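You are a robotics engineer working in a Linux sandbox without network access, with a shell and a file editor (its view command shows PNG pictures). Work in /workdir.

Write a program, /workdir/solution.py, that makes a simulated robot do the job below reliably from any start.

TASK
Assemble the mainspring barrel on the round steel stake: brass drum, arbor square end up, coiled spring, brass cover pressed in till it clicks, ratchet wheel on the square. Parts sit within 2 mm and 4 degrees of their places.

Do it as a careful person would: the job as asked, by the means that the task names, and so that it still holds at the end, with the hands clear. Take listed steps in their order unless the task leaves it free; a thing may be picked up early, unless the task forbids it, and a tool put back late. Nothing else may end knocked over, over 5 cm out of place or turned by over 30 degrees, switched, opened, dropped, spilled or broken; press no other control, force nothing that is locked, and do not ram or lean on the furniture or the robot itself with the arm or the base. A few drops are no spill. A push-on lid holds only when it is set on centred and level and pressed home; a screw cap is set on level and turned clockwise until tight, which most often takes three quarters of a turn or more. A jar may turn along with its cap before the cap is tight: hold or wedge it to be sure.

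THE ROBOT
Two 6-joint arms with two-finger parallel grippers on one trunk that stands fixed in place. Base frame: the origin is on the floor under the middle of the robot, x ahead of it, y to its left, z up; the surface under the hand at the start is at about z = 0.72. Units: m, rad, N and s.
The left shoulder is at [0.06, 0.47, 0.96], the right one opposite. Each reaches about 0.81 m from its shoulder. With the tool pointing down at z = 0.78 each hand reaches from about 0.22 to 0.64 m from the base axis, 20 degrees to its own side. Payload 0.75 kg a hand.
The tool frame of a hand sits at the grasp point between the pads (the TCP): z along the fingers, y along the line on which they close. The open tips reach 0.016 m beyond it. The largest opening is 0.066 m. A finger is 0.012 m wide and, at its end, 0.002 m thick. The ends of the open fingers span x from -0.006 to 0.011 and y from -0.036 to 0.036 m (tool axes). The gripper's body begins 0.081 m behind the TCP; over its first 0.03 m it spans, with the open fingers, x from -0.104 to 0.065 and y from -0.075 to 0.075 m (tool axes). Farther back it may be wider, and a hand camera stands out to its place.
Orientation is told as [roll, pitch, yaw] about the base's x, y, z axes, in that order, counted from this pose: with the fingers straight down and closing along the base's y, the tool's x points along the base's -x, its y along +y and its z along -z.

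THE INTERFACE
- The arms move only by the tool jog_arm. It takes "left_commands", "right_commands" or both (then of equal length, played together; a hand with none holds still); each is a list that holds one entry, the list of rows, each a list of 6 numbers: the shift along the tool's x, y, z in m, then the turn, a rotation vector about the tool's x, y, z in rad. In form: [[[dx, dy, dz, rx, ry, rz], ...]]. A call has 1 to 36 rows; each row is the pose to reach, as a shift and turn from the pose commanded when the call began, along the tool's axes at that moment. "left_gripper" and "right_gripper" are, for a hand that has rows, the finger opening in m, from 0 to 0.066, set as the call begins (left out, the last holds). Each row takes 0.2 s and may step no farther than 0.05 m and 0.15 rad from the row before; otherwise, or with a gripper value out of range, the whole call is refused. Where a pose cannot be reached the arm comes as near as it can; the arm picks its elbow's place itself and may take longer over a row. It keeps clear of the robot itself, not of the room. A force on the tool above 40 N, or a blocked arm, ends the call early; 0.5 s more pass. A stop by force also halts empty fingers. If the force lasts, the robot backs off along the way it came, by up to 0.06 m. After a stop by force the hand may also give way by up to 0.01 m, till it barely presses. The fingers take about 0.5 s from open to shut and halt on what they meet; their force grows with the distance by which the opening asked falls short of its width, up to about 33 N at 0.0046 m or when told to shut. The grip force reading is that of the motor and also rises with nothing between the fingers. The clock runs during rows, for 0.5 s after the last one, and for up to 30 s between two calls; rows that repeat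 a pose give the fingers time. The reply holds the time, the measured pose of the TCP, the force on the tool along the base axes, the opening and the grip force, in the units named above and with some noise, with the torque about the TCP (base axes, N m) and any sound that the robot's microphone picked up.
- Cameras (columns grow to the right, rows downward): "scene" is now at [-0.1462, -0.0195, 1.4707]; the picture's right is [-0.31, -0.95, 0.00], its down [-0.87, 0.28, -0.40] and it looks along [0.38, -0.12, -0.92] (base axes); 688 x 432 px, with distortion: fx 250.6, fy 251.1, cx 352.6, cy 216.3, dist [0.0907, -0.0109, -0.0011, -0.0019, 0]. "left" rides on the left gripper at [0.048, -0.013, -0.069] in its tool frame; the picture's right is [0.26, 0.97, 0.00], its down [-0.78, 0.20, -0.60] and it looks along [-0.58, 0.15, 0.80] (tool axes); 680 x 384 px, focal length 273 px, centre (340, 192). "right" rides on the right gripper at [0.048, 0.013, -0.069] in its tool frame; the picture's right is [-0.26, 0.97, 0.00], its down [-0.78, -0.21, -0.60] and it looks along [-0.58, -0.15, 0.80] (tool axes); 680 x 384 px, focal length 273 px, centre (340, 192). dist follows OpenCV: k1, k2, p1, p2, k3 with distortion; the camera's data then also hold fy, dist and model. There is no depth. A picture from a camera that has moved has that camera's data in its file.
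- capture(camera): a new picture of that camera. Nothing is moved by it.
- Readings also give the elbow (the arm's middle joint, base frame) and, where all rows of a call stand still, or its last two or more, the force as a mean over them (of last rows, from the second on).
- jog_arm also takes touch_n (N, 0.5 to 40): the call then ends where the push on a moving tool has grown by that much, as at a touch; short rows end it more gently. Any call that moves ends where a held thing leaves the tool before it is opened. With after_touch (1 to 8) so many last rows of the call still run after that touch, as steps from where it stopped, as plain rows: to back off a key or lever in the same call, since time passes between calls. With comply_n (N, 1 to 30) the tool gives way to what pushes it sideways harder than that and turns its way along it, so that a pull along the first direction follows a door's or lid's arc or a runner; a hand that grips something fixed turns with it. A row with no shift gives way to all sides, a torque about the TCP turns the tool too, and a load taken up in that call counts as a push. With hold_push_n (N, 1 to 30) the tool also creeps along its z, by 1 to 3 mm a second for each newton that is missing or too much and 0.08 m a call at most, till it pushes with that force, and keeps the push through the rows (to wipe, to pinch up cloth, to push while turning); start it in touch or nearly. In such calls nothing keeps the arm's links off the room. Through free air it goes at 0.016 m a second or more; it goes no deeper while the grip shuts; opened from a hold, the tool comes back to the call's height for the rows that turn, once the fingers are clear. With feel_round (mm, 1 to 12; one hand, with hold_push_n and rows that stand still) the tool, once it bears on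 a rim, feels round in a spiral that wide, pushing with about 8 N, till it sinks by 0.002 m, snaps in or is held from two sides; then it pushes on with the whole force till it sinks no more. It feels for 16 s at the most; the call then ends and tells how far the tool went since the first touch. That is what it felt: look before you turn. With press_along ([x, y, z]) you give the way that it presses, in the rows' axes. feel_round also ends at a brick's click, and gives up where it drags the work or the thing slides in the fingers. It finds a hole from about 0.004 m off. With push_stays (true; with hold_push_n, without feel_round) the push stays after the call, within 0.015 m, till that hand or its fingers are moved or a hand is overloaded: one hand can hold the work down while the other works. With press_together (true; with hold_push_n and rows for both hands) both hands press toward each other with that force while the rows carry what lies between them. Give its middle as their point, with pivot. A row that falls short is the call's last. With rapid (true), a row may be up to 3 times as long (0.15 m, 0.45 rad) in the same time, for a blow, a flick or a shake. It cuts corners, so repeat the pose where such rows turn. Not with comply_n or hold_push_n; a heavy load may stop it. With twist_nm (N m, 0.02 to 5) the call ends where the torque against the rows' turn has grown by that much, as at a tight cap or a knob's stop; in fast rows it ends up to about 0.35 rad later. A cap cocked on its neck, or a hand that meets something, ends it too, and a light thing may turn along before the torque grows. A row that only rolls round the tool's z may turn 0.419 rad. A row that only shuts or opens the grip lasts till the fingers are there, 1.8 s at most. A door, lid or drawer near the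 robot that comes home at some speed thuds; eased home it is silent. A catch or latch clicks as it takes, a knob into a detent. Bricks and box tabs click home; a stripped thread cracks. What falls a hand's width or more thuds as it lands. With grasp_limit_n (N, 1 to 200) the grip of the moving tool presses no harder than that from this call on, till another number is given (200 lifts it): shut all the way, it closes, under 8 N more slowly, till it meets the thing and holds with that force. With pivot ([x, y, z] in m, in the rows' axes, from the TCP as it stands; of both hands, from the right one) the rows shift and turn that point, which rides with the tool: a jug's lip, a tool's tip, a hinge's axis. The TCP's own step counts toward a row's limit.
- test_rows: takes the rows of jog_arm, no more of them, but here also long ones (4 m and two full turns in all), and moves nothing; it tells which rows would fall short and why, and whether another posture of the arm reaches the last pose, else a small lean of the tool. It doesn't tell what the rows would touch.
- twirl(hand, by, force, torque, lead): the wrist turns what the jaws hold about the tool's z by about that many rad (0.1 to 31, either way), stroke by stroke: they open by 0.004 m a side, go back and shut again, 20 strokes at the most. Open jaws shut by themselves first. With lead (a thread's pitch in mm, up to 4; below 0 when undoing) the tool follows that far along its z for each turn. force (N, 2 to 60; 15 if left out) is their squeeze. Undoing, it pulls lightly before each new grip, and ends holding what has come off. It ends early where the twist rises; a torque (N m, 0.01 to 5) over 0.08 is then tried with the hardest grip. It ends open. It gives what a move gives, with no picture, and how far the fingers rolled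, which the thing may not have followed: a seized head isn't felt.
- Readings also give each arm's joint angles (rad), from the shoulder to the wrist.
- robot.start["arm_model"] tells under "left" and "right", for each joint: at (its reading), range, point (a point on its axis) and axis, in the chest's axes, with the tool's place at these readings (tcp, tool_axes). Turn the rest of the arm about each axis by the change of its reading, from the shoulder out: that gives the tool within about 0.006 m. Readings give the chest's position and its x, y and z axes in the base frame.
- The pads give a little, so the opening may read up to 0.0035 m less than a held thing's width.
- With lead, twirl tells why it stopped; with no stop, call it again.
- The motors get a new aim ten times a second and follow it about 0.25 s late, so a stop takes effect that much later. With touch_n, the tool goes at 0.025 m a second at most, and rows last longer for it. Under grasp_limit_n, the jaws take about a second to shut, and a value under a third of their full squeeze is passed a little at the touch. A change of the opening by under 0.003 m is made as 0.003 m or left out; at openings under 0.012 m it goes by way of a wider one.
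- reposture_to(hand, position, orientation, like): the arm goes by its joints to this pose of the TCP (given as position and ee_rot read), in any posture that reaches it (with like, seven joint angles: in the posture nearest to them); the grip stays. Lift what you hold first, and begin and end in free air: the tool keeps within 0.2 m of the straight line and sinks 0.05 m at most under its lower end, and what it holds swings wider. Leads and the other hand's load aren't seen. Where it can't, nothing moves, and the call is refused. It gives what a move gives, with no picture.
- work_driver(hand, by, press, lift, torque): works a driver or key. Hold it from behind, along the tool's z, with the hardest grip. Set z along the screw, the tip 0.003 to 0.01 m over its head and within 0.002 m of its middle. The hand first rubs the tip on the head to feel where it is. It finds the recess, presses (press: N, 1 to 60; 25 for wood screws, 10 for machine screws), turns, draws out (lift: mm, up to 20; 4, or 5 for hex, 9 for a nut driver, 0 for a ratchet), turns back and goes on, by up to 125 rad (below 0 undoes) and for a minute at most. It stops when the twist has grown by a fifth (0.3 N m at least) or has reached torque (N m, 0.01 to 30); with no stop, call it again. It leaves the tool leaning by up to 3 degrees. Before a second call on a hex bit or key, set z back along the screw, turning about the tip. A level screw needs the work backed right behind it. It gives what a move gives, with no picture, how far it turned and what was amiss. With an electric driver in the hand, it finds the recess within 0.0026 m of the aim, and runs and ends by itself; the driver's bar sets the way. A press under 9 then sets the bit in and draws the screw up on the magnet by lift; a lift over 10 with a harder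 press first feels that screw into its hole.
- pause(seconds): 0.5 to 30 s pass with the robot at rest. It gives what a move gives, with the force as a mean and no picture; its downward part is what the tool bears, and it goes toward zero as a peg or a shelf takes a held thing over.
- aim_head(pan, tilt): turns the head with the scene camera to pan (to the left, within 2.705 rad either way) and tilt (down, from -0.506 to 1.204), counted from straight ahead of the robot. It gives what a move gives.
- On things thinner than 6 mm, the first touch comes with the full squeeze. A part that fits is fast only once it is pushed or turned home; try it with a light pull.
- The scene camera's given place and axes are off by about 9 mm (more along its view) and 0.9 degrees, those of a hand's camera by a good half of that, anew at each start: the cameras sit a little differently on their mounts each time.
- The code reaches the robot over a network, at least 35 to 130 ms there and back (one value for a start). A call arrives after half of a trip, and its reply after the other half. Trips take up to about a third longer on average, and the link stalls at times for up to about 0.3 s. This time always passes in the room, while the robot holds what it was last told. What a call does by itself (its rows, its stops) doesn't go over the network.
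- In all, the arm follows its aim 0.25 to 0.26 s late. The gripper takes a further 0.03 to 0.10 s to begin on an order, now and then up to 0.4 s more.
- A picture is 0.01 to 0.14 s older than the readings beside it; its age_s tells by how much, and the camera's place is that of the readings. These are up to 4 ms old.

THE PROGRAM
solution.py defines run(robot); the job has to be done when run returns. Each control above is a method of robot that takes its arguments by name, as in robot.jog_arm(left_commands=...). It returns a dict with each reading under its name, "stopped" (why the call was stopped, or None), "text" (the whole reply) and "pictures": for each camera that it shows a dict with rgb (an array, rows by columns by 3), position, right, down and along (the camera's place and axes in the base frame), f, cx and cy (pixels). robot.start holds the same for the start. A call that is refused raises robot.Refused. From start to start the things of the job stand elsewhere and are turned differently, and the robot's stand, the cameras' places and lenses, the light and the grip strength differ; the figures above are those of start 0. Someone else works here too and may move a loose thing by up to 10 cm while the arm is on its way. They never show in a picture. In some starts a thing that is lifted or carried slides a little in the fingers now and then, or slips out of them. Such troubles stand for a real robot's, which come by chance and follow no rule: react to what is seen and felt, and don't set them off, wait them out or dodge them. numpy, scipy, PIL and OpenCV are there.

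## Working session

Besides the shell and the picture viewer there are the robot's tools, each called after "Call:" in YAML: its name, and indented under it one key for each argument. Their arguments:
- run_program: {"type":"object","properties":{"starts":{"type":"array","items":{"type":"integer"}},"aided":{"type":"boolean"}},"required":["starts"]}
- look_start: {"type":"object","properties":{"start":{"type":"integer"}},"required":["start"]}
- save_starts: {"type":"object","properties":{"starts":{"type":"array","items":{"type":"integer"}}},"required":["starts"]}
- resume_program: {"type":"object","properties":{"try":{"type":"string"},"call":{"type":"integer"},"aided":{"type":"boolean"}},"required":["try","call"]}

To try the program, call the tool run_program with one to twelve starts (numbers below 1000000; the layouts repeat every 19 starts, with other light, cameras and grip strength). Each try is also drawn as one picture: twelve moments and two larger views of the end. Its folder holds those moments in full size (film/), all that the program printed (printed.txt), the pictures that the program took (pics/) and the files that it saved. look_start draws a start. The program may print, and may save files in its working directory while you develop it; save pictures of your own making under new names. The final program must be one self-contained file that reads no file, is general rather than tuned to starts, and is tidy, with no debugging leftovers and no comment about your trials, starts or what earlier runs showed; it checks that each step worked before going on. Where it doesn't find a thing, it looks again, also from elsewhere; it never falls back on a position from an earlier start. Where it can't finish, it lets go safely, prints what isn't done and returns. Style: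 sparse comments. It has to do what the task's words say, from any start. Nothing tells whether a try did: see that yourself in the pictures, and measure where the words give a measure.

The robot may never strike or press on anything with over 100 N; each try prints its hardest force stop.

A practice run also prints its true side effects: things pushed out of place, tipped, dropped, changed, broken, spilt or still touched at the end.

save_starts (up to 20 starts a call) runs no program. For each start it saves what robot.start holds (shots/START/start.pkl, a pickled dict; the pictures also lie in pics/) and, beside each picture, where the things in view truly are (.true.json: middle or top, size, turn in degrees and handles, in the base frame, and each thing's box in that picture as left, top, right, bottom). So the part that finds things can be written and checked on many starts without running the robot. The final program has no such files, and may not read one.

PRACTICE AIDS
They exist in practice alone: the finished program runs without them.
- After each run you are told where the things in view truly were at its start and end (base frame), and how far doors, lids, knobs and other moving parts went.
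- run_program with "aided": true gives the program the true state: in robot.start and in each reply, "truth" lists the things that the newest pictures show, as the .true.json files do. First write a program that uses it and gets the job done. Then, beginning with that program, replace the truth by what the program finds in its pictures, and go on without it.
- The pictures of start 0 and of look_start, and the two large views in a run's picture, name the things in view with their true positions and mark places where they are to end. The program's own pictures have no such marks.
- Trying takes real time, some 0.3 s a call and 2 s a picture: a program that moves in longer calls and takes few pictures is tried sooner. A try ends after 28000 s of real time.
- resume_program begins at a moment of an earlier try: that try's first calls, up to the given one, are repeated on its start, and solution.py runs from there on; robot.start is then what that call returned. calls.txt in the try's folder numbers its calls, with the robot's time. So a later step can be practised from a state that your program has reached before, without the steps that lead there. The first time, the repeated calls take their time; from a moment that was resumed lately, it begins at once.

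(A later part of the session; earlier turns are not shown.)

```bash
cd /workdir; cat src/d_arm.py src/e_hand.py src/f_plan.py
```

```text
TIPS = pose(TOOL_DOWN, (2.2, 0, 16))
# Friction keeps each joint this far from its aim: while its angle grows, and while it shrinks.
LAGS = 0.001 * np.array([[-1.5, 4, 1, -4, -2, -4], [1.5, 40, 13, 1, 3, 3]])
JOINT_STIFFNESS = 1000 * np.array([150, 265, 227, 20, 37, 10])


class Arm:
    """One arm, steered by its joints. Its frame lies between the finger tips, z up along the hand, x away from the camera."""

    def __init__(self, robot, side):
        self.robot, self.side = robot, side
        self.chain = Chain(robot.start, side)
        self.sag = np.eye(4)
        self.astray, self.snapped = True, False
        self.learned = np.zeros((2, 6))
        self.read(robot.start)
        self.aim, self.sags = self.q.copy(), [(self.q, self.sag)]

    def read(self, reply):
        self.tool = pose(from_rpy(reply[self.side + "_ee_rot"]), 1000 * np.array(reply[self.side + "_position"]))
        self.q = self.chain.polish(self.tool, np.array(reply[self.side + "_joint angles"])[Chain.JOINTS])
        self.width = 1000 * reply[self.side + "_gripper_width"]
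        self.reply = reply  #dev

    @property
    def frame(self):
        return self.tool @ TIPS @ self.sag

    def tool_for(self, frame):
        return frame @ inv(TIPS @ self.sag)

    def joints_for(self, frame):
        return self.chain.inverse(self.tool_for(frame))

    def lags(self, q):
        reach = apart(apply(self.chain.forward(q)[0], self.chain.wrist_in_tool), self.chain.shoulder)
        return LAGS + self.learned + np.outer([2e-5, 6.8e-5], np.eye(6)[1]) * (reach - 450)

    def rows(self, aims):
        back = inv(self.chain.forward(self.aim)[0])
        rows, turn = [], np.zeros(3)
        for q in aims:
            step = back @ self.chain.forward(q)[0]
            w = rotvec(step[:3, :3])
            turn = w if np.linalg.norm(w - turn) < np.pi else w - 2 * np.pi * unit(w)
            rows.append(np.r_[step[:3, 3] / 1000, turn].tolist())
        return {self.side + "_commands": [rows]}

    def send(self, aims, grip=None, **options):
        if grip is not None:
            options[self.side + "_gripper"] = float(np.clip(grip, 0, 66)) / 1000
        short = []
        for a, b in zip([self.aim, *aims], aims):
            S = inv(self.chain.forward(a)[0]) @ self.chain.forward(b)[0]
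            count = 1 + int(max(np.linalg.norm(S[:3, 3]) / 42, np.linalg.norm(rotvec(S[:3, :3])) / 0.13))
            short += list(np.linspace(a, b, count + 1)[1:])
        for i in range(0, len(short), 36):
            before = self.q, self.aim  #dev
            reply = self.robot.jog_arm(**self.rows(short[i:i + 36]), **options)
            self.read(reply)
            self.aim = short[i:i + 36][-1]
            D.MOVES.append((self.side, len(self.robot.log), *before, np.array(short[i:i + 36]), self.q))  #dev
            self.snapped |= "snap" in reply["text"] or "click" in reply["text"]
            if D.extra(reply): D.log("TOLD", D.extra(reply))  #dev
            if reply["stopped"] or "out of reach" in reply["text"]:
                self.aim, self.astray = self.q, True
                raise Trouble(f"the {self.side} arm stopped short: {reply['stopped'] or 'out of reach'}")

    def resync(self):
        """Where the commanded pose is not known, rises a little to one that is."""
        inward = unit((self.chain.shoulder - self.tool[:3, 3]) * [1, 1, 0])
        for T in (shifted(self.tool, 15 * UP + back * inward) for back in (0, 15, 40)):
            if self.astray:
                with contextlib.suppress(self.robot.Refused):
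                    self.read(self.robot.reposture_to(
                        hand=self.side, position=(T[:3, 3] / 1000).tolist(), orientation=to_rpy(T[:3, :3])))
                    self.aim, self.astray = self.chain.polish(T, self.q), False

    def set_grip(self, width, rows=4):
        self.send([self.aim] * rows, width)

    def relax(self):
        self.send([self.q - self.lags(self.q).mean(0)] * 2)

    def line(self, frame, step):
        """Joints along the straight way to a pose."""
        start, goal = self.tool @ TIPS, self.tool_for(frame) @ TIPS
        shift, turn = goal[:3, 3] - start[:3, 3], rotvec(goal[:3, :3] @ start[:3, :3].T)
        count = int(np.ceil(max(np.linalg.norm(shift) / step, np.linalg.norm(turn) / 0.06, 0.1)))
        path = [self.q]
        for s in np.arange(1, count + 1) / count:
            path.append(self.chain.polish(pose(rot(turn * s) @ start[:3, :3], start[:3, 3] + shift * s) @ inv(TIPS), path[-1]))
        return path[1:]

    def follow(self, path, grip=None, learn=True):
        """Takes the joints along a path, aiming ahead of each by what its friction holds back."""
        anchor, aim, aims = self.q, self.aim, []
        way, run = np.zeros(6), np.zeros(6)
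        for q in path:
            moves = np.abs(q - anchor) > [0.0004, 0.002, 0.001, 0.0015, 0.0015, 0.005]
            way = np.where(moves, np.sign(q - anchor), way)
            run = run * (run * way > 0) + moves * (q - anchor)
            anchor = np.where(moves, q, anchor)
            aim = np.where(way == 0, aim, q - np.where(way > 0, *self.lags(q)))
            aims.append(aim)
        self.send(aims + [aim], grip)
        if learn:
            self.learned += 0.25 * np.array([run > 0.015, run < -0.015]) * np.clip(self.q - path[-1], -0.006, 0.006)

    def glide(self, frame, step=12.0, grip=None):
        self.follow(self.line(frame, step), grip)

    def levers(self, point):
        """How a point of the hand moves and turns with each joint."""
        T, J = self.chain.forward(self.q)
        return np.vstack([J[:3] + np.cross(J[3:].T, apply(self.frame, point) - T[:3, 3]).T, J[3:]])

    def lean_on(self, force, point):
        """The change of aim that adds this force at a point of the hand."""
        return self.levers(point)[:3].T @ force / JOINT_STIFFNESS

    def sink(self, frame, point=(0, 0, 0), give=5.5):
        """Takes a point of the hand down to its place in a pose, the elbow still. Tells whether it got there unhindered."""
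        goal, now = apply(frame, point), apply(self.frame, point)
        z, stalls = now[2], 0
        while now[2] > goal[2] + 1.2 and stalls < 3:
            z = max(goal[2], min(z, now[2]) - 3.6, now[2] - give)
            miss = np.r_[goal[:2] - now[:2], z - now[2], 40 * rotvec(frame[:3, :3] @ self.frame[:3, :3].T)]
            step = np.linalg.lstsq(self.levers(point) * np.outer([1, 1, 1, 40, 40, 40], [1, 1, 0, 1, 1, 1]), miss, rcond=None)[0]
            step[1] = max(step[1], 0.0025)
            self.follow([self.q + step * s for s in (0.33, 0.67, 1)], learn=False)
            before, now = now, apply(self.frame, point)
            stalls = stalls + 1 if before[2] - now[2] < 0.7 else 0
            D.log("  sink", now - goal, "lag", 1000 * (self.q - self.aim))  #dev
        return stalls < 3

    def sidestep(self, goal, point):
        """The steps of two joints that bring a point of the hand over a place."""
        J, step = self.levers(point)[:2], np.zeros(6)
        pair = [0, max((3, 4), key=lambda j: abs(np.linalg.det(J[:, [0, j]])))]
        step[pair] = np.linalg.solve(J[:, pair], (goal - apply(self.frame, point))[:2])
        return step

    def trim(self, floor, point, within):
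        """Brings a point of the hand straight over a place by the readings."""
        push = np.zeros(6)
        for _ in range(6):
            now, J = apply(self.frame, point), self.levers(point)[:3]
            D.log("  trim", now - floor, "lag", 1000 * (self.q - self.aim))  #dev
            step = self.sidestep(floor, point)
            if now[2] + J[2] @ step < floor[2]:
                step[1] = (floor[2] + 2 - now[2] - J[2] @ step) / J[2, 1]
            elif apart(floor, now) < within:
                return
            step *= np.abs(step) * np.linalg.norm(J, axis=0) > 0.5 * within
            push *= np.sign(push) == np.sign(step)
            before = self.q
            self.send([np.where(step == 0, self.aim, self.q + step + push - np.where(step > 0, *self.lags(self.q)))] * 2)
            stuck = (self.q - before) * np.sign(step) < 0.4 * np.abs(step)
            push = stuck * (push + np.sign(step) * [0.001, 0.004, 0, 0.002, 0.0025, 0])
        D.log("  trim end", apply(self.frame, point) - floor)  #dev

    def stir(self, goal, point, force):
        """Bears down lightly and wobbles a point of the hand about a place."""
        lags = self.lags(self.q)
        middle = self.q + self.sidestep(goal, point) - lags.mean(0)
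        middle[1] = self.q[1] - lags[0, 1] + self.lean_on(-4 * UP, point)[1]
        sizes = [min(force, 0.4 * i, 0.6 * (34 - i)) for i in range(35)]
        self.send([middle + self.lean_on(rot(UP * 0.6 * i)[0] * size, point) * [1, 0, 0, 1, 1, 0] for i, size in enumerate(sizes)])

    def reaches(self, frames):
        aims = [self.joints_for(frame) for frame in frames]
        if any(q is None for q in aims):
            return False
        aims = [*np.linspace(self.aim, aims[0], 7)[1:], *aims[1:]]
        return "fall short" not in self.robot.test_rows(**self.rows(aims))["text"]

    def travel(self, frame, grip=None):
        """Swings to a pose by the joints, over the way's lower end."""
        goal = self.joints_for(frame)
        if goal is not None:
            self.sag = best((-np.linalg.norm(q - goal), sag) for q, sag in self.sags[::-1])[1]
            goal = self.joints_for(frame)
        if goal is None:
            raise Trouble("a pose is out of reach")
        floor = min(self.frame[2, 3], frame[2, 3])
        arch = min(15, 0.15 * apart(self.frame[:3, 3], frame[:3, 3]))
        path, last = [], self.tool
        fine = int(np.abs(goal - self.q).max() / 0.015) + 2
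        for i in range(1, fine + 1):
            q = self.q + (goal - self.q) * i / fine
            T = self.chain.forward(q)[0]
            T = shifted(T, UP * max(0.0, floor + arch * min(1, 4 * i / fine, 4 - 4 * i / fine) - (T @ TIPS)[2, 3]))
            gentle = min(1.0, 0.4 + 0.3 * len(path), 0.3 + 0.06 * (fine - i))
            if i == fine or np.linalg.norm(T[:3, 3] - last[:3, 3]) > 18 * gentle \
                    or np.linalg.norm(rotvec(T[:3, :3].T @ last[:3, :3])) > 0.085 * gentle:
                path.append(self.chain.polish(T, q))
                last = T
        self.follow(path, grip)
class Hand(Arm):
    """An arm with its camera, and the part that it holds."""

    def __init__(self, robot, side):
        super().__init__(robot, side)
        picture = robot.start["pictures"][side]
        camera = pose(proper(np.c_[picture["right"], picture["down"], picture["along"]]), 1000 * np.array(picture["position"]))
        self.nominal = self.tips = inv(camera) @ self.tool @ TIPS
        self.outward = 1 if side == "left" else -1
        self.cargo = self.held = None

    @property
    def camera(self):
        return self.frame @ inv(self.tips)

    def picture(self):
        return View(self.robot.capture(camera=self.side)["pictures"][self.side])

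    def park(self):
        aside = pose(rot([0, 0.3, 0]), (400, 520 * self.outward, 1000))
        if np.linalg.norm((aside - self.frame)[:3, 3]) > 40:
            self.travel(aside)

    def get_ready(self):
        shots = [(View(self.robot.start["pictures"][self.side]), 1000 * self.robot.start[self.side + "_gripper_width"])]
        self.resync()
        self.park()
        for opening in (40, 66):
            self.set_grip(opening)
            shots.append((self.picture(), self.width))
        self.calibrate(shots)

    def calibrate(self, shots):
        """Finds where the finger tips are in the camera's frame, from pictures and their openings."""
        prior = Prior(self.nominal, 8, 8, 0.006, 0.006)
        shots = [(view, finger_tips(width)) for view, width in shots]
        tries = [view.fit(shape, T, prior, (4, 3, 2, 1.4, 1, 0.7, 0.5, 0.4))
                 for view, shape in shots for T in view.candidates(shape, self.nominal, 22, 14, count=2)]
        score, self.tips = best([(0.0, self.nominal)] + [(np.mean([view.score(shape, T) for view, shape in shots]), T) for T in tries])
        D.log("calibrated", self.side, score, (inv(self.nominal) @ self.tips)[:3, 3])  #dev

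    def look(self):
        """A picture without the fingers."""
        view = self.picture()
        fingers = [np.vstack([finger_corners(self.width, side, back) for back in (0, 62)]) for side in (-1, 1)]
        rest = view.without(view.hull(apply(self.tips, fingers[0])) | view.hull(apply(self.tips, fingers[1])))
        if self.cargo == "arbor" and self.width > 5.7:
            rest.free |= view.free & view.hull(apply(self.tips @ self.held, np.vstack([circle(4.5, 45), circle(5.5, 58)])))
        return rest

    def level(self, T):
        """Corrects the readings by a thing that stands upright at this pose in the camera's frame."""
        self.sag = self.sag @ pose(swing((inv(self.tips) @ T)[:3, 2], self.frame[2, :3]))
        self.sags = [(q, sag) for q, sag in self.sags if np.linalg.norm(q - self.q) > 0.3] + [(self.q, self.sag)]

    def holds(self):
        return self.cargo is not None and self.width > 3

    def grip(self, name, place):
        self.relax()
        self.set_grip(0, 6)
        held = inv(self.frame) @ place
        self.cargo, self.held = name, shifted(held, [0, -apply(held, UP * PARTS[name].grasp)[1], 0])
        D.log("gripped", self.width, inv(held)[:3, 3], self.reply[self.side + "_finger_force"])  #dev
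        if abs(self.width - PARTS[name].width) > 3.5:
            self.let_go()
            raise Lost(name)

    def let_go(self, gap=14):
        """Opens the fingers. Where they wedge in a recess, they come out of it first."""
        opening = min(66, max(self.width, PARTS[self.cargo].width) + gap)
        for _ in range(3):
            self.set_grip(opening)
            D.log("opened", self.width - opening)  #dev
            if self.width > opening - 1.0:
                break
            self.set_grip(self.width - 3.2)
            self.glide(shifted(self.frame, 2.5 * UP), 1.5)
        self.cargo = self.held = None

    def lowest(self):
        return apply(self.frame, square(1, 0) * [4.9, self.width / 2 + 1.85, 0])[:, 2].min()

    def rise(self, z):
        """Straight up, slowly at first, till the tips or what they hold are at this height."""
        for most, step in ((18, 3), (np.inf, 10)):
            short = z - (self.frame @ self.held if self.cargo else self.frame)[2, 3]
            if short > 3:
                self.glide(shifted(self.frame, UP * min(short, most)), step)

    def look_past_cargo(self):
        """Finds how the part sits in the fingers now, and returns the rest of the picture."""
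        if self.cargo == "arbor":
            # The opening tells to which of its steps the fingers have slid.
            slid = (49 if self.width < 5.7 else 30 if self.width < 10 else 0) - inv(self.held)[2, 3]
            if slid > 5:
                self.held = self.held @ lifted(-slid) @ spun(-heading(self.held) * (self.width < 5.7))
        view = self.look()
        if self.cargo is None:
            return view
        shape = SHAPES[self.cargo]
        fit, T = recognise(view, self.cargo, shape, self.tips @ self.held, 4, 4, 0.015 if self.cargo == "spring" else 0.04)
        D.log("held", self.cargo, fit, inv(inv(self.tips) @ T)[:3, 3], "tilt", np.degrees(np.arcsin((inv(self.tips) @ T)[:2, 2])), "spin", np.degrees(heading(inv(self.tips) @ T)), "w", self.width)  #dev
        if fit < 0.8 or not self.holds():
            raise Trouble(f"the {self.cargo} does not sit well in the fingers")
        self.held = inv(self.tips) @ T
        if PARTS[self.cargo].top - inv(self.held)[2, 3] < {"spring": 1.5, "arbor": 17}.get(self.cargo, 3):
            raise Misfit(f"the {self.cargo} has slid to the very tips of the fingers")
        return view.without(view.silhouette(shape, T) | view.hull(apply(T, SAW)) * (self.cargo == "ratchet"))
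CLEAR = 92.0
NOTHING = np.empty((0, 3))


def planned_hold(hand, name, *places):
    """How to hold a part for work at these places: near the tips' low corner, leaning so that the camera is over it."""
    far = max(apart(hand.chain.shoulder, T[:3, 3]) for T in places)
    lean = 0.62 if name in ("toppled cover", "toppled ratchet") else np.interp(far, (610, 690), (0.45, 0.62))
    return inv(pose(rot([0, lean, 0]), (23.5 if name == "toppled arbor" else -2.5, 0, PARTS[name].grasp)))


def stance(yaw, point, held):
    """The hand's pose that has a part, held like this, upright at a point."""
    R = swing(held[:3, 2], UP)
    R = rot(UP * (yaw - heading(R))) @ R
    return pose(R, point - R @ held[:3, 3])


def strain(q):
    """How badly a posture suits fine work: stretched, near a joint's end, or with a wrist that can flop."""
    excess = [0.9 - q[2], 0.8 - q[4], q[4] - 1.9, abs(q[5]) - 2.5, abs(q[3]) - 1.0, 0.25 - abs(q[3])]
    return np.sum((np.maximum(excess, 0) * [6, 4, 5, 6, 2, 2]) ** 2)


def crowding(frame, opening, obstacles):
    """How near the fingers and the gripper's body come to the points."""
    x, y, z = apply(inv(frame), obstacles).T
    fingers = np.max([np.abs(x) - 5 - 0.35 * z, np.abs(y) - opening / 2 - 2 - 0.42 * z, -z], 0)
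    body = np.max([97 - z, x - 106, -63 - x, np.abs(y) - 75], 0)
    return (max(0.0, 20 - np.minimum(fingers, body).min(initial=99)) / 5) ** 2


def effort(hand, frames, obstacles, opening):
    """The cost of work at these poses. The last of them is the lowest."""
    joints = [hand.joints_for(frame) for frame in frames]
    if any(q is None for q in joints) or np.ptp(joints, axis=0).max() > 2:
        return np.inf
    return max(strain(q) for q in joints) + 0.05 * np.abs(joints[0] - hand.q).sum() + crowding(frames[-1], opening, obstacles)
```

```bash
cd /workdir; cat src/g_survey.py; sed -n 1,240p src/h_job.py
```

```text
TABLE = 720.0
WOOD = np.array([0.15, -0.002, 6.26])
# A thing's radius and middle height; its tint against the table's (red over blue, green, lightness) and that tint's spread.
Look = namedtuple("Look", "radius height tint spread")
LOOKS = {
    "stake": Look(42, 16, (-0.155, -0.007, -0.3), (0.06, 0.014, 0.35)),
    "drum": Look(28, 11, (0.21, 0.036, -0.45), (0.09, 0.022, 0.5)),
    "spring": Look(22, 8, (-0.235, -0.033, -0.9), (0.08, 0.025, 0.4)),
    "arbor": Look(35, 12, (-0.03, -0.025, -0.45), (0.07, 0.013, 0.3)),
    "cover": Look(22, 2, (0.04, 0.038, -0.13), (0.07, 0.014, 0.4)),
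    "ratchet": Look(16, 3, (-0.13, -0.005, -0.2), (0.06, 0.014, 0.4)),
}
LOOKS.update({"toppled " + name: LOOKS[name]._replace(height=10) for name in HUBBED})
LOOKS["toppled arbor"] = LOOKS["ratchet"]._replace(radius=8, height=10)


def tints(rgb):
    red, green, blue = np.moveaxis(rgb, -1, 0)
    total = red + green + blue + 30
    return np.stack([(red - blue) / total, (green - (red + blue) / 2) / total, np.log(total)], -1)


def blue_share(view, points):
    uv = view.project(points)
    free = sample(view.free, uv).ravel() > 0
    return (free & (tints(sample(view.rgb, uv))[:, 0, 0] < 0.02)).sum() / max(free.sum(), 1)


def ring_mean(image, inner, outer):
    """Around each pixel. Complex values are directions at twice their angle, and count as far as they point outward."""
    span = np.arange(-int(outer) - 1, int(outer) + 2)
    z = span + 1j * span[:, None]
    kernel = 1.0 * (np.abs(z) >= inner) * (np.abs(z) <= outer)
    kernel = kernel / kernel.sum() * (np.exp(2j * np.angle(z)) if np.iscomplexobj(image) else 1)
    return cv2.filter2D(image.real, -1, kernel.real) + cv2.filter2D(image.imag, -1, kernel.imag)


class Survey:
    """The head camera's picture as a map of the table."""

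    CELL = 2.0

    def __init__(self, picture):
        self.eye = 1000 * np.array(picture["position"])
        x, y = np.mgrid[190:760:self.CELL, -500:500:self.CELL]
        self.grid = np.dstack([x, y, np.full_like(x, TABLE)])
        rays = (self.grid - self.eye).reshape(-1, 3) @ proper(np.c_[picture["right"], picture["down"], picture["along"]])
        K = np.array([[picture["f"], 0, picture["cx"] - 0.5], [0, picture.get("fy", picture["f"]), picture["cy"] - 0.5], [0, 0, 1]])
        uv = cv2.projectPoints(rays, np.zeros(3), np.zeros(3), K, np.array(picture.get("dist", np.zeros(5)), float))[0]
        top = sample(picture["rgb"].astype(np.float32), uv.reshape(*x.shape, 2))
        gx, gy = slopes(cv2.GaussianBlur(top @ COLOUR_AXES.T, (0, 0), 1.0))
        self.edges = ((gx + 1j * gy) ** 2).sum(2) / ((gx ** 2 + gy ** 2).sum(2) + 9)
        self.tint = tints(top)
        # Glare and cast change the bright wood more than they change the things on it.
        wood = np.median(self.tint[(x > 300) & (x < 600) & (np.abs(y) < 300)], axis=0)
        self.tint -= WOOD + (wood - WOOD) * [0.7, 0.5, 0.7]
        self.handy = np.clip((720 - np.maximum(x + 60, np.hypot(x - 60, np.abs(y) - 470))) / 60, 0.05, 1)

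    def find(self, look, doubted):
        """The likeliest place of a thing. Doubted holds the middles and radii of areas that count less."""
        alike = np.exp(-0.5 * (((self.tint - look.tint) / look.spread) ** 2).sum(2)).astype(np.float32)
        r = look.radius / self.CELL
        inside, around = ring_mean(alike, 0, r), ring_mean(alike, 1.1 * r + 2, 1.1 * r + 8)
        response = np.maximum(inside - 1.5 * around, 0.3 * inside)
        response *= self.handy * ring_mean(self.edges, 0.85 * r - 0.7, 1.15 * r + 0.7)
        feet = self.grid + (self.eye - self.grid) * [1, 1, 0] * look.height / (self.eye[2] - TABLE)
        for point, radius in doubted:
            response[apart(np.moveaxis(feet, -1, 0), point) < radius] *= 0.2
        self.peak, self.response, self.feet = response.max(), response, feet  #dev
        return feet.reshape(-1, 3)[response.argmax()]
class Job:
    """Keeps where the things are, and takes the parts to the stake one by one."""

    def __init__(self, robot):
        self.robot = robot
        self.hands = self.fitter, self.helper = [Hand(robot, side) for side in ("left", "right")]
        self.places = {}
        self.seats = {"stake": np.eye(4)}
        self.doubted = {name: [] for name in LOOKS}
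        self.sighted, self.handled = set(), set()
        self.survey_error = np.zeros(3)
        self.stake_yaw = None
        self.footprints = []
        self.done = []
        self.setbacks = 0

    # Finding things

    def survey(self, names):
        for hand in self.hands:
            hand.park()
        self.robot.aim_head(pan=0.25 * np.sin(2.0 * self.setbacks), tilt=0.95)
        table = Survey(self.robot.capture(camera="scene")["pictures"]["scene"])
        for name in names:
            others = [(T[:3, 3], 25 + 0.5 * LOOKS[n].radius) for n, T in self.places.items() if n != name and n in LOOKS]
            look = LOOKS["drum"]._replace(height=38) if name == "stake" and "drum" in self.seats else LOOKS[name]
            spot = table.find(look, [(p - self.survey_error, r) for p, r in self.doubted[name] + others])
            self.sighted.discard(name)
            self.places[name] = pose(p=spot + self.survey_error + UP * 10 * (name == "arbor"))
            D.log("survey", name, self.places[name][:3, 3], table.peak, D.truth(name))  #dev

    def shape(self, name):
        if name == "stake":
            return Group([(SHAPES[n], T) for n, T in self.seats.items()])
        return SHAPES["arbor in block" if name == "arbor" and name not in self.handled else name]

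    def obstacles(self, *without):
        return np.vstack([apply(T, self.shape(n).corners()) for n, T in self.places.items() if n not in without])

    def refind(self, hand, view, name, reach, depth, tilt, least=1.0, guise=None):
        """Updates a thing's place from a picture, where it may show in another guise. Tells whether it was there."""
        guise, place = guise or name, self.places[name]
        if guise == "spring" or guise.startswith("toppled"):
            tilt = 0.002
        fit, T = recognise(view, guise, self.shape(guise), inv(hand.camera) @ place, reach, depth, tilt)
        if guise == "arbor":
            fit = min(fit, view.score(ARBOR_OVER_BLOCK, T) / 0.18)
        if guise in HUBBED and reach > 20:
            fit = min(fit, view.score(SHAPES[guise + " hub"], T) / 0.08)
        spot = apply(hand.camera, T[:3, 3])
        # A look-alike of another size seems to hover, or to be sunk in the table.
        mistaken = abs(spot[2] - place[2, 3]) > 25
        mistaken |= reach > 60 and any(apart(spot, U[:3, 3]) < 25 for n, U in self.places.items() if n not in (name, "block"))
        if fit > least and not mistaken:
            hand.level(T)
            del self.places[name]
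            self.places[guise] = hand.camera @ T
        D.log("refind", guise, fit, mistaken, "d", (hand.camera @ T - place)[:3, 3], "sag", np.degrees(rotvec(hand.sag[:3, :3])), "at", (hand.camera @ T)[:3, 3])  #dev
        return fit > least and not mistaken

    def seek(self, hand, view, name):
        """Looks for a thing far and wide. One that has been in the fingers may lie either way up."""
        guises, stake, spot = [name.split()[-1]], self.places["stake"], self.places[name][:3, 3]
        if guises[0] in self.handled and spot[2] < TABLE + 15:
            guises += ["toppled " + guises[0]] * (guises[0] in TOPPLED)
            if apart(spot, stake[:3, 3]) < 200:
                view = view.without(view.hull(apply(inv(hand.camera) @ stake, self.shape("stake").corners())))
        faint = name == "stake" and self.done or name == "arbor" and name in self.handled
        for reach, least in ((45, 0.85 if faint else 1.0), (130, 1.45)):
            for guise in guises:
                if self.refind(hand, view, name, reach, 10, 0.07, least, guise):
                    self.sighted.add(guise)
                    if guise != name:
                        raise Trouble(f"the {guises[0]} lies another way up")
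                    return
        raise Lost(name)

    def hold_at_stake(self):
        return self.fitter.held if self.fitter.cargo else planned_hold(self.fitter, "cover", self.places["stake"])

    def beside_stake(self, yaw):
        """The fitting hand's pose from which it sees the stake past its part."""
        hand = self.fitter
        aside = rot(UP * yaw) @ [0.8, -0.6 * hand.outward, 0] * (18 + LOOKS[hand.cargo].radius + 8 * (self.setbacks % 3) if hand.cargo else 20)
        return stance(yaw, self.places["stake"][:3, 3] + aside + UP * CLEAR, self.hold_at_stake())

    def plan_stake_yaw(self):
        hand, stake = self.fitter, self.places["stake"]
        name, held, yaws = hand.cargo or "drum", self.hold_at_stake(), YAWS
        if name == "ratchet":
            yaws = heading(stake @ self.seats["arbor"]) - heading(stance(0, UP, held) @ held) + YAWS[::12]
        self.stake_yaw = self.choose_yaw(
            hand, lambda yaw: [self.beside_stake(yaw), stance(yaw, stake[:3, 3] + UP * PARTS[name].seat, held)],
            self.obstacles("stake", name), PARTS[name].width + 14, yaws, self.stake_yaw)

    def inspect(self):
        """Looks at the stake from just beside its axis. Returns the fit and the pose on the stake of each part."""
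        hand = self.fitter
        for _ in range(4):
            spot = self.places["stake"][:3, 3]
            if hand.cargo or self.stake_yaw is None or hand.joints_for(self.beside_stake(self.stake_yaw)) is None:
                self.plan_stake_yaw()
            hand.travel(self.beside_stake(self.stake_yaw), None if hand.cargo else 66)
            view = hand.look_past_cargo()
            self.seek(hand, view, "stake")
            if apart(spot, self.places["stake"][:3, 3]) < 15:
                break
        found = {name: self.fit_on_stake(view, name) for name in self.seats if name != "spring"}
        stake = found.pop("stake")[1]
        found = {name: (fit, inv(stake) @ T) for name, (fit, T) in found.items()}
        if "spring" in self.seats:
            coil, rim = (blue_share(view, apply(stake @ self.seats["drum"], circle(r, z, 48))) for r, z in ((16, 18.7), (25, 23.2)))
            found["spring"] = 1.5 * coil, lifted(PARTS["spring"].seat if rim < 0.05 else RIM - 3)
        self.places["stake"] = hand.camera @ stake
        for name, (fit, S) in found.items():
            D.log("  seat", name, fit, S[:3, 3], "tilt", np.degrees(S[:2, 2]), "spin", np.degrees(heading(self.places["stake"] @ S)), D.truth(name))  #dev
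            if fit > 1 and apart(S[:3, 3], (0, 0)) < 2:
                self.seats[name] = pose(S[:3, :3], np.r_[S[:2, 3], PARTS[name].seat])
        D.show(view, [(self.shape("stake"), inv(hand.camera) @ self.places["stake"])], "stack")  #dev
        return found

    def fit_on_stake(self, view, name):
        screens = [(SHAPES[n], inv(self.seats[name]) @ T) for n, T in self.seats.items() if n != name]
        T = inv(self.fitter.camera) @ self.places["stake"] @ self.seats[name]
        spin = 0.1 if name in KEYED else 1e-4
        prior = Prior(T, 0.2, 0.1, 0.04, spin, 12) if name == "arbor" else Prior(T, 1, 0.2 if name == "stake" else 2, 5e-4, spin)
        score, T = view.settle(Group([(SHAPES[name], np.eye(4))], screens), T, prior)
        return score / (0.2 if name == "ratchet" else 0.28), T

    def take_bearings(self):
        """Finds the stake, and from two sights of it how the fitting hand is turned against its readings."""
        hand, guess = self.fitter, self.places["stake"][:3, 3]
        self.inspect()
        error = (self.places["stake"][:3, 3] - guess) * [1, 1, 0]
        if np.linalg.norm(error) < 45:
            self.survey_error = self.survey_error + error
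            self.places.update({n: shifted(T, error) for n, T in self.places.items() if n != "stake"})
        sights = []
        for way in (-1, 1):
            hand.glide(stance(self.stake_yaw, self.places["stake"][:3, 3] + UP * CLEAR + way * 25 * hand.frame[:3, 1], self.hold_at_stake()))
            if self.refind(hand, hand.look(), "stake", 12, 3, 0.02):
                sights.append(complex(*(hand.frame - self.places["stake"])[:2, 3]))
                sights.append(complex(*hand.frame[:2, 3]))
        if len(sights) == 4:
            turn = np.angle((sights[3] - sights[1]) / (sights[2] - sights[0]))
            hand.sag = hand.sag @ pose(rot(hand.frame[2, :3] * turn))
            hand.sags = [(hand.q, hand.sag)]
            D.log("yaw error", np.degrees(turn))  #dev

    # Fetching

    def choose_yaw(self, hand, frames_at, obstacles, opening, yaws=YAWS, so_far=None, extra=lambda yaw: 0.0):
        """The best way to turn the hand for the poses that go with it."""
        options = []
        for yaw in yaws:
            cost = effort(hand, frames_at(yaw), obstacles, opening)
            if cost < np.inf:
                cost += extra(yaw) - (so_far is not None and abs(wrap(yaw - so_far)) < 0.1)
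                options.append((cost + 0.5 * self.setbacks * (1 + np.sin(3 * yaw + 2 * self.setbacks)), yaw))
        for cost, yaw in sorted(options):
            high, low = frames_at(yaw)
            if cost < np.inf and hand.reaches([high, shifted(low, -15 * UP)]):
                D.log("yaw", hand.side, yaw, "cost", cost, hand.joints_for(low))  #dev
                return yaw
        raise Misfit("no pose of the hand reaches there")

    def square_cost(self, yaw, held):
        """The effort at the stake with the ratchet wheel turned to the arbor's square, if it is picked up at this yaw."""
        stake = self.places["stake"]
        yaw += heading(stake @ self.seats["arbor"]) - heading(self.places["ratchet"])
        return min(effort(self.fitter, [stance(yaw + turn, stake[:3, 3] + UP * z, held) for z in (CLEAR, 57)], NOTHING, 0)
                   for turn in YAWS[::12])

    def grasp(self, hand, name):
        part = PARTS[name]
        held = planned_hold(hand, name, self.places[name], self.places["stake" if hand is self.fitter else name])
        opening = {"cover": 27, "ratchet": 23}.get(name, min(66, part.width + 18))

        def extra(yaw):
            if name == "toppled arbor":
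                return 100 * wrap(yaw - heading(self.places[name])) ** 2
            cost = sum(5 * np.cos(yaw - heading(other.frame)) ** 2 for other in self.hands if other.cargo)
            return cost + (self.square_cost(yaw, held) if name == "ratchet" and hand is self.fitter else 0)

        def over(z, yaw):
            return stance(yaw, self.places[name][:3, 3] + UP * z, held)

        yaw = None
        for look in range(4):
            high = max(65, TABLE + CLEAR + 10 - part.grasp - self.places[name][2, 3])
            yaw = self.choose_yaw(hand, lambda y: [over(high, y), over(0, y)], self.obstacles(name), opening, YAWS, yaw, extra)
            if look and abs(wrap(yaw - heading(hand.frame))) < 0.3 and apart(hand.frame[:3, 3], over(0, yaw)[:3, 3]) < 30:
                break
            hand.travel(over(high, yaw), grip=66)
            self.seek(hand, hand.look(), name)
        hand.glide(over(part.top + 12 - part.grasp, yaw))
        if not self.refind(hand, hand.look(), name, 12, 4, 0.02):
            raise Lost(name)
        # For a low hold the finger tips go down till they rest on the part's disc, or on the table.
        hover, end = (10, -6) if part.grasp < 6 else (7, 0)
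        for _ in range(3):
            hand.glide(over(hover, yaw), 4, opening)
            if not self.refind(hand, hand.look(), name, 4, 2, 0.02):
                raise Lost(name)
            hand.trim(over(hover - 4, yaw)[:3, 3], (0, 0, 0), 1.5)
            hand.sink(over(end, yaw), give=4.5)
            miss = (hand.frame - over(0, yaw))[:3, 3] @ rot(UP * yaw)
            D.log("grasp miss", miss)  #dev
            if np.all(np.abs(miss) < [2.8, 4.5, 2.8]):
                return hand.grip(name, self.places[name])
        raise Trouble(f"the fingers did not get to the {name}")

    def pick(self, hand, name):
        self.grasp(hand, name)
        self.footprints += [T[:2, 3] for n, T in self.places.items() if n in (name, "stake") or name == "drum"]
        if name == "arbor":
            self.places.setdefault("block", self.places[name] @ lifted(-10))
        self.handled.add(name)
        hand.rise(TABLE + CLEAR)
        hand.look_past_cargo()

    def turn_up(self, name):
        """One hand takes a part that has fallen over, and holds it upright for the other."""
        toppled = "toppled " + name
        self.places.pop(name, None)
        place = self.places[toppled]

        def unfitness(hand):
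            hold, yaws = planned_hold(hand, toppled, place), [heading(place)] if name == "arbor" else YAWS[::2]
            cost = min(effort(hand, [stance(y, place[:3, 3] + UP * z, hold) for z in (CLEAR, 0)], self.obstacles(toppled), 66) for y in yaws)
            return not hand.cargo, cost + 2 * (hand is self.fitter), apart(hand.chain.shoulder, place[:3, 3])

        giver, taker = sorted(self.hands, key=unfitness)
        taker.park()
        if not giver.cargo:
            self.grasp(giver, toppled)
        giver.rise(TABLE + CLEAR)
        held, spot = giver.held @ TOPPLED[name], np.array([350, -40 * giver.outward, TABLE + 320])
        yaw = self.choose_yaw(giver, lambda y: [stance(y, spot, held)] * 2, NOTHING, 0, extra=lambda y: -3 * stance(y, spot, held)[0, 2])
        giver.travel(stance(yaw, spot, held))
```

```bash
cd /workdir; sed -n 241,470p src/h_job.py; cat src/z_run.py
```

```text
        self.places[name] = pose(p=spot)
        sags = taker.sags
        try:
            self.grasp(taker, name)
        finally:
            taker.sags = sags
        giver.let_go()
        del self.places[toppled]
        taker.rise(spot[2] + 80)
        giver.park()
        taker.look_past_cargo()

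    def free_spot(self, hand):
        """A bare spot for the hand's part among the places where things have stood, which the fitting hand reaches well."""
        name = hand.cargo
        outline = cv2.convexHull(np.array(self.footprints, np.float32))
        obstacles, options = self.obstacles(name), []
        for x, y in np.mgrid[200:700:20, -300:300:20].reshape(2, -1).T.astype(float):
            spot = np.array([x, y, TABLE])
            faults = [60 - apart(obstacles.T, spot).min(), -cv2.pointPolygonTest(outline, (x, y), True) - 10,
                      apart(self.fitter.chain.shoulder, spot) - 600, apart(hand.chain.shoulder, spot) - 620]
            options.append((np.maximum(faults, 0) @ [0.3, 0.3, 0.05, 0.05], spot))

        def ease(spot):
            holds = planned_hold(self.fitter, name, pose(p=spot), self.places["stake"]), hand.held
            return -sum(min(effort(arm, [stance(yaw, spot, held)], obstacles, 66) for yaw in YAWS[::2])
                        for arm, held in zip((self.fitter, hand), holds))

        return best((ease(spot) - fault, spot) for fault, spot in sorted(options, key=lambda option: option[0])[:30])[1]

    def put_back(self, hand):
        origin = self.places[hand.cargo][:3, 3]
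        self.put_down(hand, origin if origin[2] < TABLE + 15 and hand.cargo != "arbor" else self.free_spot(hand))

    def put_down(self, hand, spot):
        name = hand.cargo
        D.log("spot", spot)  #dev
        yaw = self.choose_yaw(hand, lambda y: [stance(y, spot + UP * z, hand.held) for z in (CLEAR, 0)],
                              self.obstacles(name), PARTS[name].width + 14, so_far=heading(hand.frame))
        hand.travel(stance(yaw, spot + UP * CLEAR, hand.held))
        hand.glide(stance(yaw, spot + UP * 25, hand.held))
        if hand.sink(stance(yaw, spot - UP * 35, hand.held), hand.held[:3, 3]):
            raise Trouble("the table was not felt")
        self.places[name] = hand.frame @ hand.held
        hand.relax()
        hand.let_go()
        hand.rise(TABLE + CLEAR)

    def fetch(self, name):
        if "toppled " + name in self.places:
            self.turn_up(name)
        elif not self.helper.cargo and name != "arbor":
            far, near = (apart(self.places[name][:3, 3], hand.chain.shoulder) for hand in (self.fitter, self.helper))
            if far > max(660, near):
                self.fitter.park()
                self.pick(self.helper, name)
        if self.helper.cargo:
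            self.put_down(self.helper, self.free_spot(self.helper))
        self.helper.park()
        if not self.fitter.cargo:
            self.pick(self.fitter, name)

    # Fitting

    def axis_point(self, name, z):
        """The point, z over the table, on the axis that the part goes onto."""
        stake = self.places["stake"]
        if name in ("cover", "ratchet"):
            point = apply(stake @ self.seats["arbor"], UP * PARTS["arbor"].top)
        else:
            point = (stake @ self.seats.get("drum", np.eye(4)))[:3, 3]
        return np.r_[point[:2], stake[2, 3] + z]

    def over_axis(self, z):
        """The fitting hand's pose that has its part on the axis, z over the table."""
        hand = self.fitter
        frame = stance(self.stake_yaw, self.axis_point(hand.cargo, z), hand.held)
        if hand.cargo == "ratchet":
            turn = wrap(heading(self.places["stake"] @ self.seats["arbor"]) - heading(frame @ hand.held), np.pi / 2)
            frame = stance(self.stake_yaw + turn, self.axis_point(hand.cargo, z), hand.held)
        return frame

    def height(self):
        return (self.fitter.frame @ self.fitter.held - self.places["stake"])[2, 3]

    def state(self, tag):  #dev
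        hand = self.fitter  #dev
        D.log(tag, (hand.frame @ hand.held)[:3, 3] - self.axis_point(hand.cargo, 0), "lag", 1000 * (hand.q - hand.aim), hand.reply[hand.side + "_contact_force"])  #dev

    def line_up(self, z, within, offset=np.zeros(3)):
        """Has the part hover on the axis, clear of a height."""
        hand = self.fitter
        hand.glide(self.over_axis(z + 5), step=4)
        if not self.refind(hand, hand.look_past_cargo(), "stake", 6, 1, 0.002, least=0.8):
            raise Trouble("the stake was not seen past the part")
        hand.trim(self.axis_point(hand.cargo, z + 1) + offset, hand.held[:3, 3], within)

    def enter(self, name):
        hand, part = self.fitter, PARTS[name]
        self.inspect()
        if name == "spring":
            self.line_up(PARTS["arbor"].seat + PARTS["arbor"].top, 1.5)
        elif part.entry < 70:
            hand.glide(self.over_axis(CLEAR - 20))
        for attempt in range(5):
            offset = rot(UP * 2.1 * attempt)[0] * 0.7 * (attempt > 1)
            self.line_up(part.entry, 0.5, offset)
            hand.picture()  #dev
            for force in (0, 1.5, 2.5, 3.5):
                if force:
                    hand.stir(self.axis_point(name, 0) + offset, hand.held[:3, 3], force)
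                hand.sink(shifted(self.over_axis(SPRING_RELEASE if name == "spring" else part.entry - 8), offset), hand.held[:3, 3])
                self.state("stirred" if force else "down")  #dev
                if self.height() < part.entry - (4.5 if name == "spring" else 2.5):
                    return
        raise Misfit(f"the {name} did not go in")

    def press(self):
        hand = self.fitter
        for _ in range(11):
            if hand.snapped:
                return
            step = hand.lean_on(-2.5 * UP, hand.held[:3, 3])
            hand.send([hand.aim + step * s for s in (0.33, 0.67, 1)])
            self.state("press")  #dev

    def seat(self, name):
        hand, part = self.fitter, PARTS[name]
        hand.snapped = False
        for force in (0, 1.5, 2.5):
            if force:
                hand.stir(self.axis_point(name, 0), hand.held[:3, 3], force)
            hand.sink(self.over_axis(SPRING_RELEASE if name == "spring" else part.seat - 5), hand.held[:3, 3])
            self.state("end")  #dev
            if name == "spring" or self.height() < part.seat + (4.5 if name == "cover" else 2.5):
                break
        if name == "cover":
            self.press()
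        hand.relax()
        for _ in range(3 if name == "spring" else 0):
            over_rim = hand.lowest() - self.places["stake"][2, 3] - RIM
            D.log("over rim", over_rim)  #dev
            if over_rim > 0.8:
                break
            hand.glide(shifted(hand.frame, UP * (1.8 - over_rim)), 1.5)
        self.leave_on_stake(name)
        hand.let_go({"arbor": 6, "spring": 3.5}.get(name, 14))
        hand.rise(TABLE + CLEAR)

    def leave_on_stake(self, name):
        self.seats[name] = spun(heading(inv(self.places["stake"]) @ self.fitter.frame @ self.fitter.held)) @ lifted(PARTS[name].seat)
        del self.places[name]

    def check(self, name):
        """Looks whether a part sits in its place; if not, it counts as loose again."""
        part = PARTS[name]
        for _ in range(2):
            fit, S = self.inspect()[name]
            slack = {"ratchet": 3.5, "cover": 4 if self.fitter.snapped else 1}.get(name, 2.5)
            if fit > 1 and apart(S[:3, 3], (0, 0)) < 2 and S[2, 3] < part.seat + slack:
                return
        del self.seats[name]
        self.places[name] = self.places["stake"] @ (S if fit > 1 else lifted(part.entry))
        raise Trouble(f"the {name} is not in its place")

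    def recover(self, trouble):
        D.log("TROUBLE", repr(trouble))  #dev
        print("trouble:", str(trouble)[:70])  #dev
        for hand in self.hands:
            if hand.cargo and not hand.holds():
                name, spot = hand.cargo, (hand.frame @ hand.held)[:3, 3]
                self.places[name] = pose(p=np.r_[spot[:2], TABLE])
                if hand is self.fitter and name in ORDER and apart(spot, self.places["stake"][:3, 3]) < 25:
                    self.leave_on_stake(name)
                hand.let_go()
            hand.resync()
            hand.rise(TABLE + CLEAR)
        if isinstance(trouble, Lost) and "toppled " + trouble.name not in self.places:
            if trouble.name not in self.sighted or self.setbacks > 3:
                self.doubted[trouble.name] = self.doubted[trouble.name][-2:] + [(self.places[trouble.name][:3, 3], 35)]
            self.survey([trouble.name])
        for hand in self.hands:
            if hand.cargo and (isinstance(trouble, Misfit) or self.setbacks % 4 == 0):
                self.put_back(hand)

    def persist(self, step, *args):
        trouble = None
        for self.setbacks in range(9):
            try:
                if trouble:
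                    self.recover(trouble)
                return step(*args)
            except (Trouble, self.robot.Refused) as new:
                trouble = new
        raise trouble

    def fit(self, name):
        if name not in self.seats:
            if self.fitter.cargo != name:
                self.fetch(name)
            self.enter(name)
            self.seat(name)
        self.check(name)

    def assemble(self):
        for hand in self.hands:
            self.persist(hand.get_ready)
        self.survey(("stake", "drum", "spring", "arbor", "cover", "ratchet"))
        self.fitter, self.helper = sorted(self.hands, key=lambda hand: sum(
            apart(hand.chain.shoulder, self.places[name][:3, 3]) for name in ("stake", "arbor")))
        self.persist(self.take_bearings)
        for name in ORDER:
            D.log("=====", name)  #dev
            D.checkpoint(self, name)  #dev
            self.persist(self.fit, name)
            self.done.append(name)
        self.fitter.park()

    def give_up(self):
        for hand in self.hands:
            with contextlib.suppress(Trouble, self.robot.Refused):
                hand.resync()
                hand.rise(TABLE + CLEAR)
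                if hand.holds():
                    self.put_back(hand)
                hand.park()
def run(robot):
    job = Job(robot)
    try:
        job.assemble()
    except (Trouble, robot.Refused) as trouble:
        print(f"Not done: {', '.join(name for name in ORDER if name not in job.done)}, because {trouble}.")
        job.give_up()
    else:
        print("The barrel is assembled.")
```

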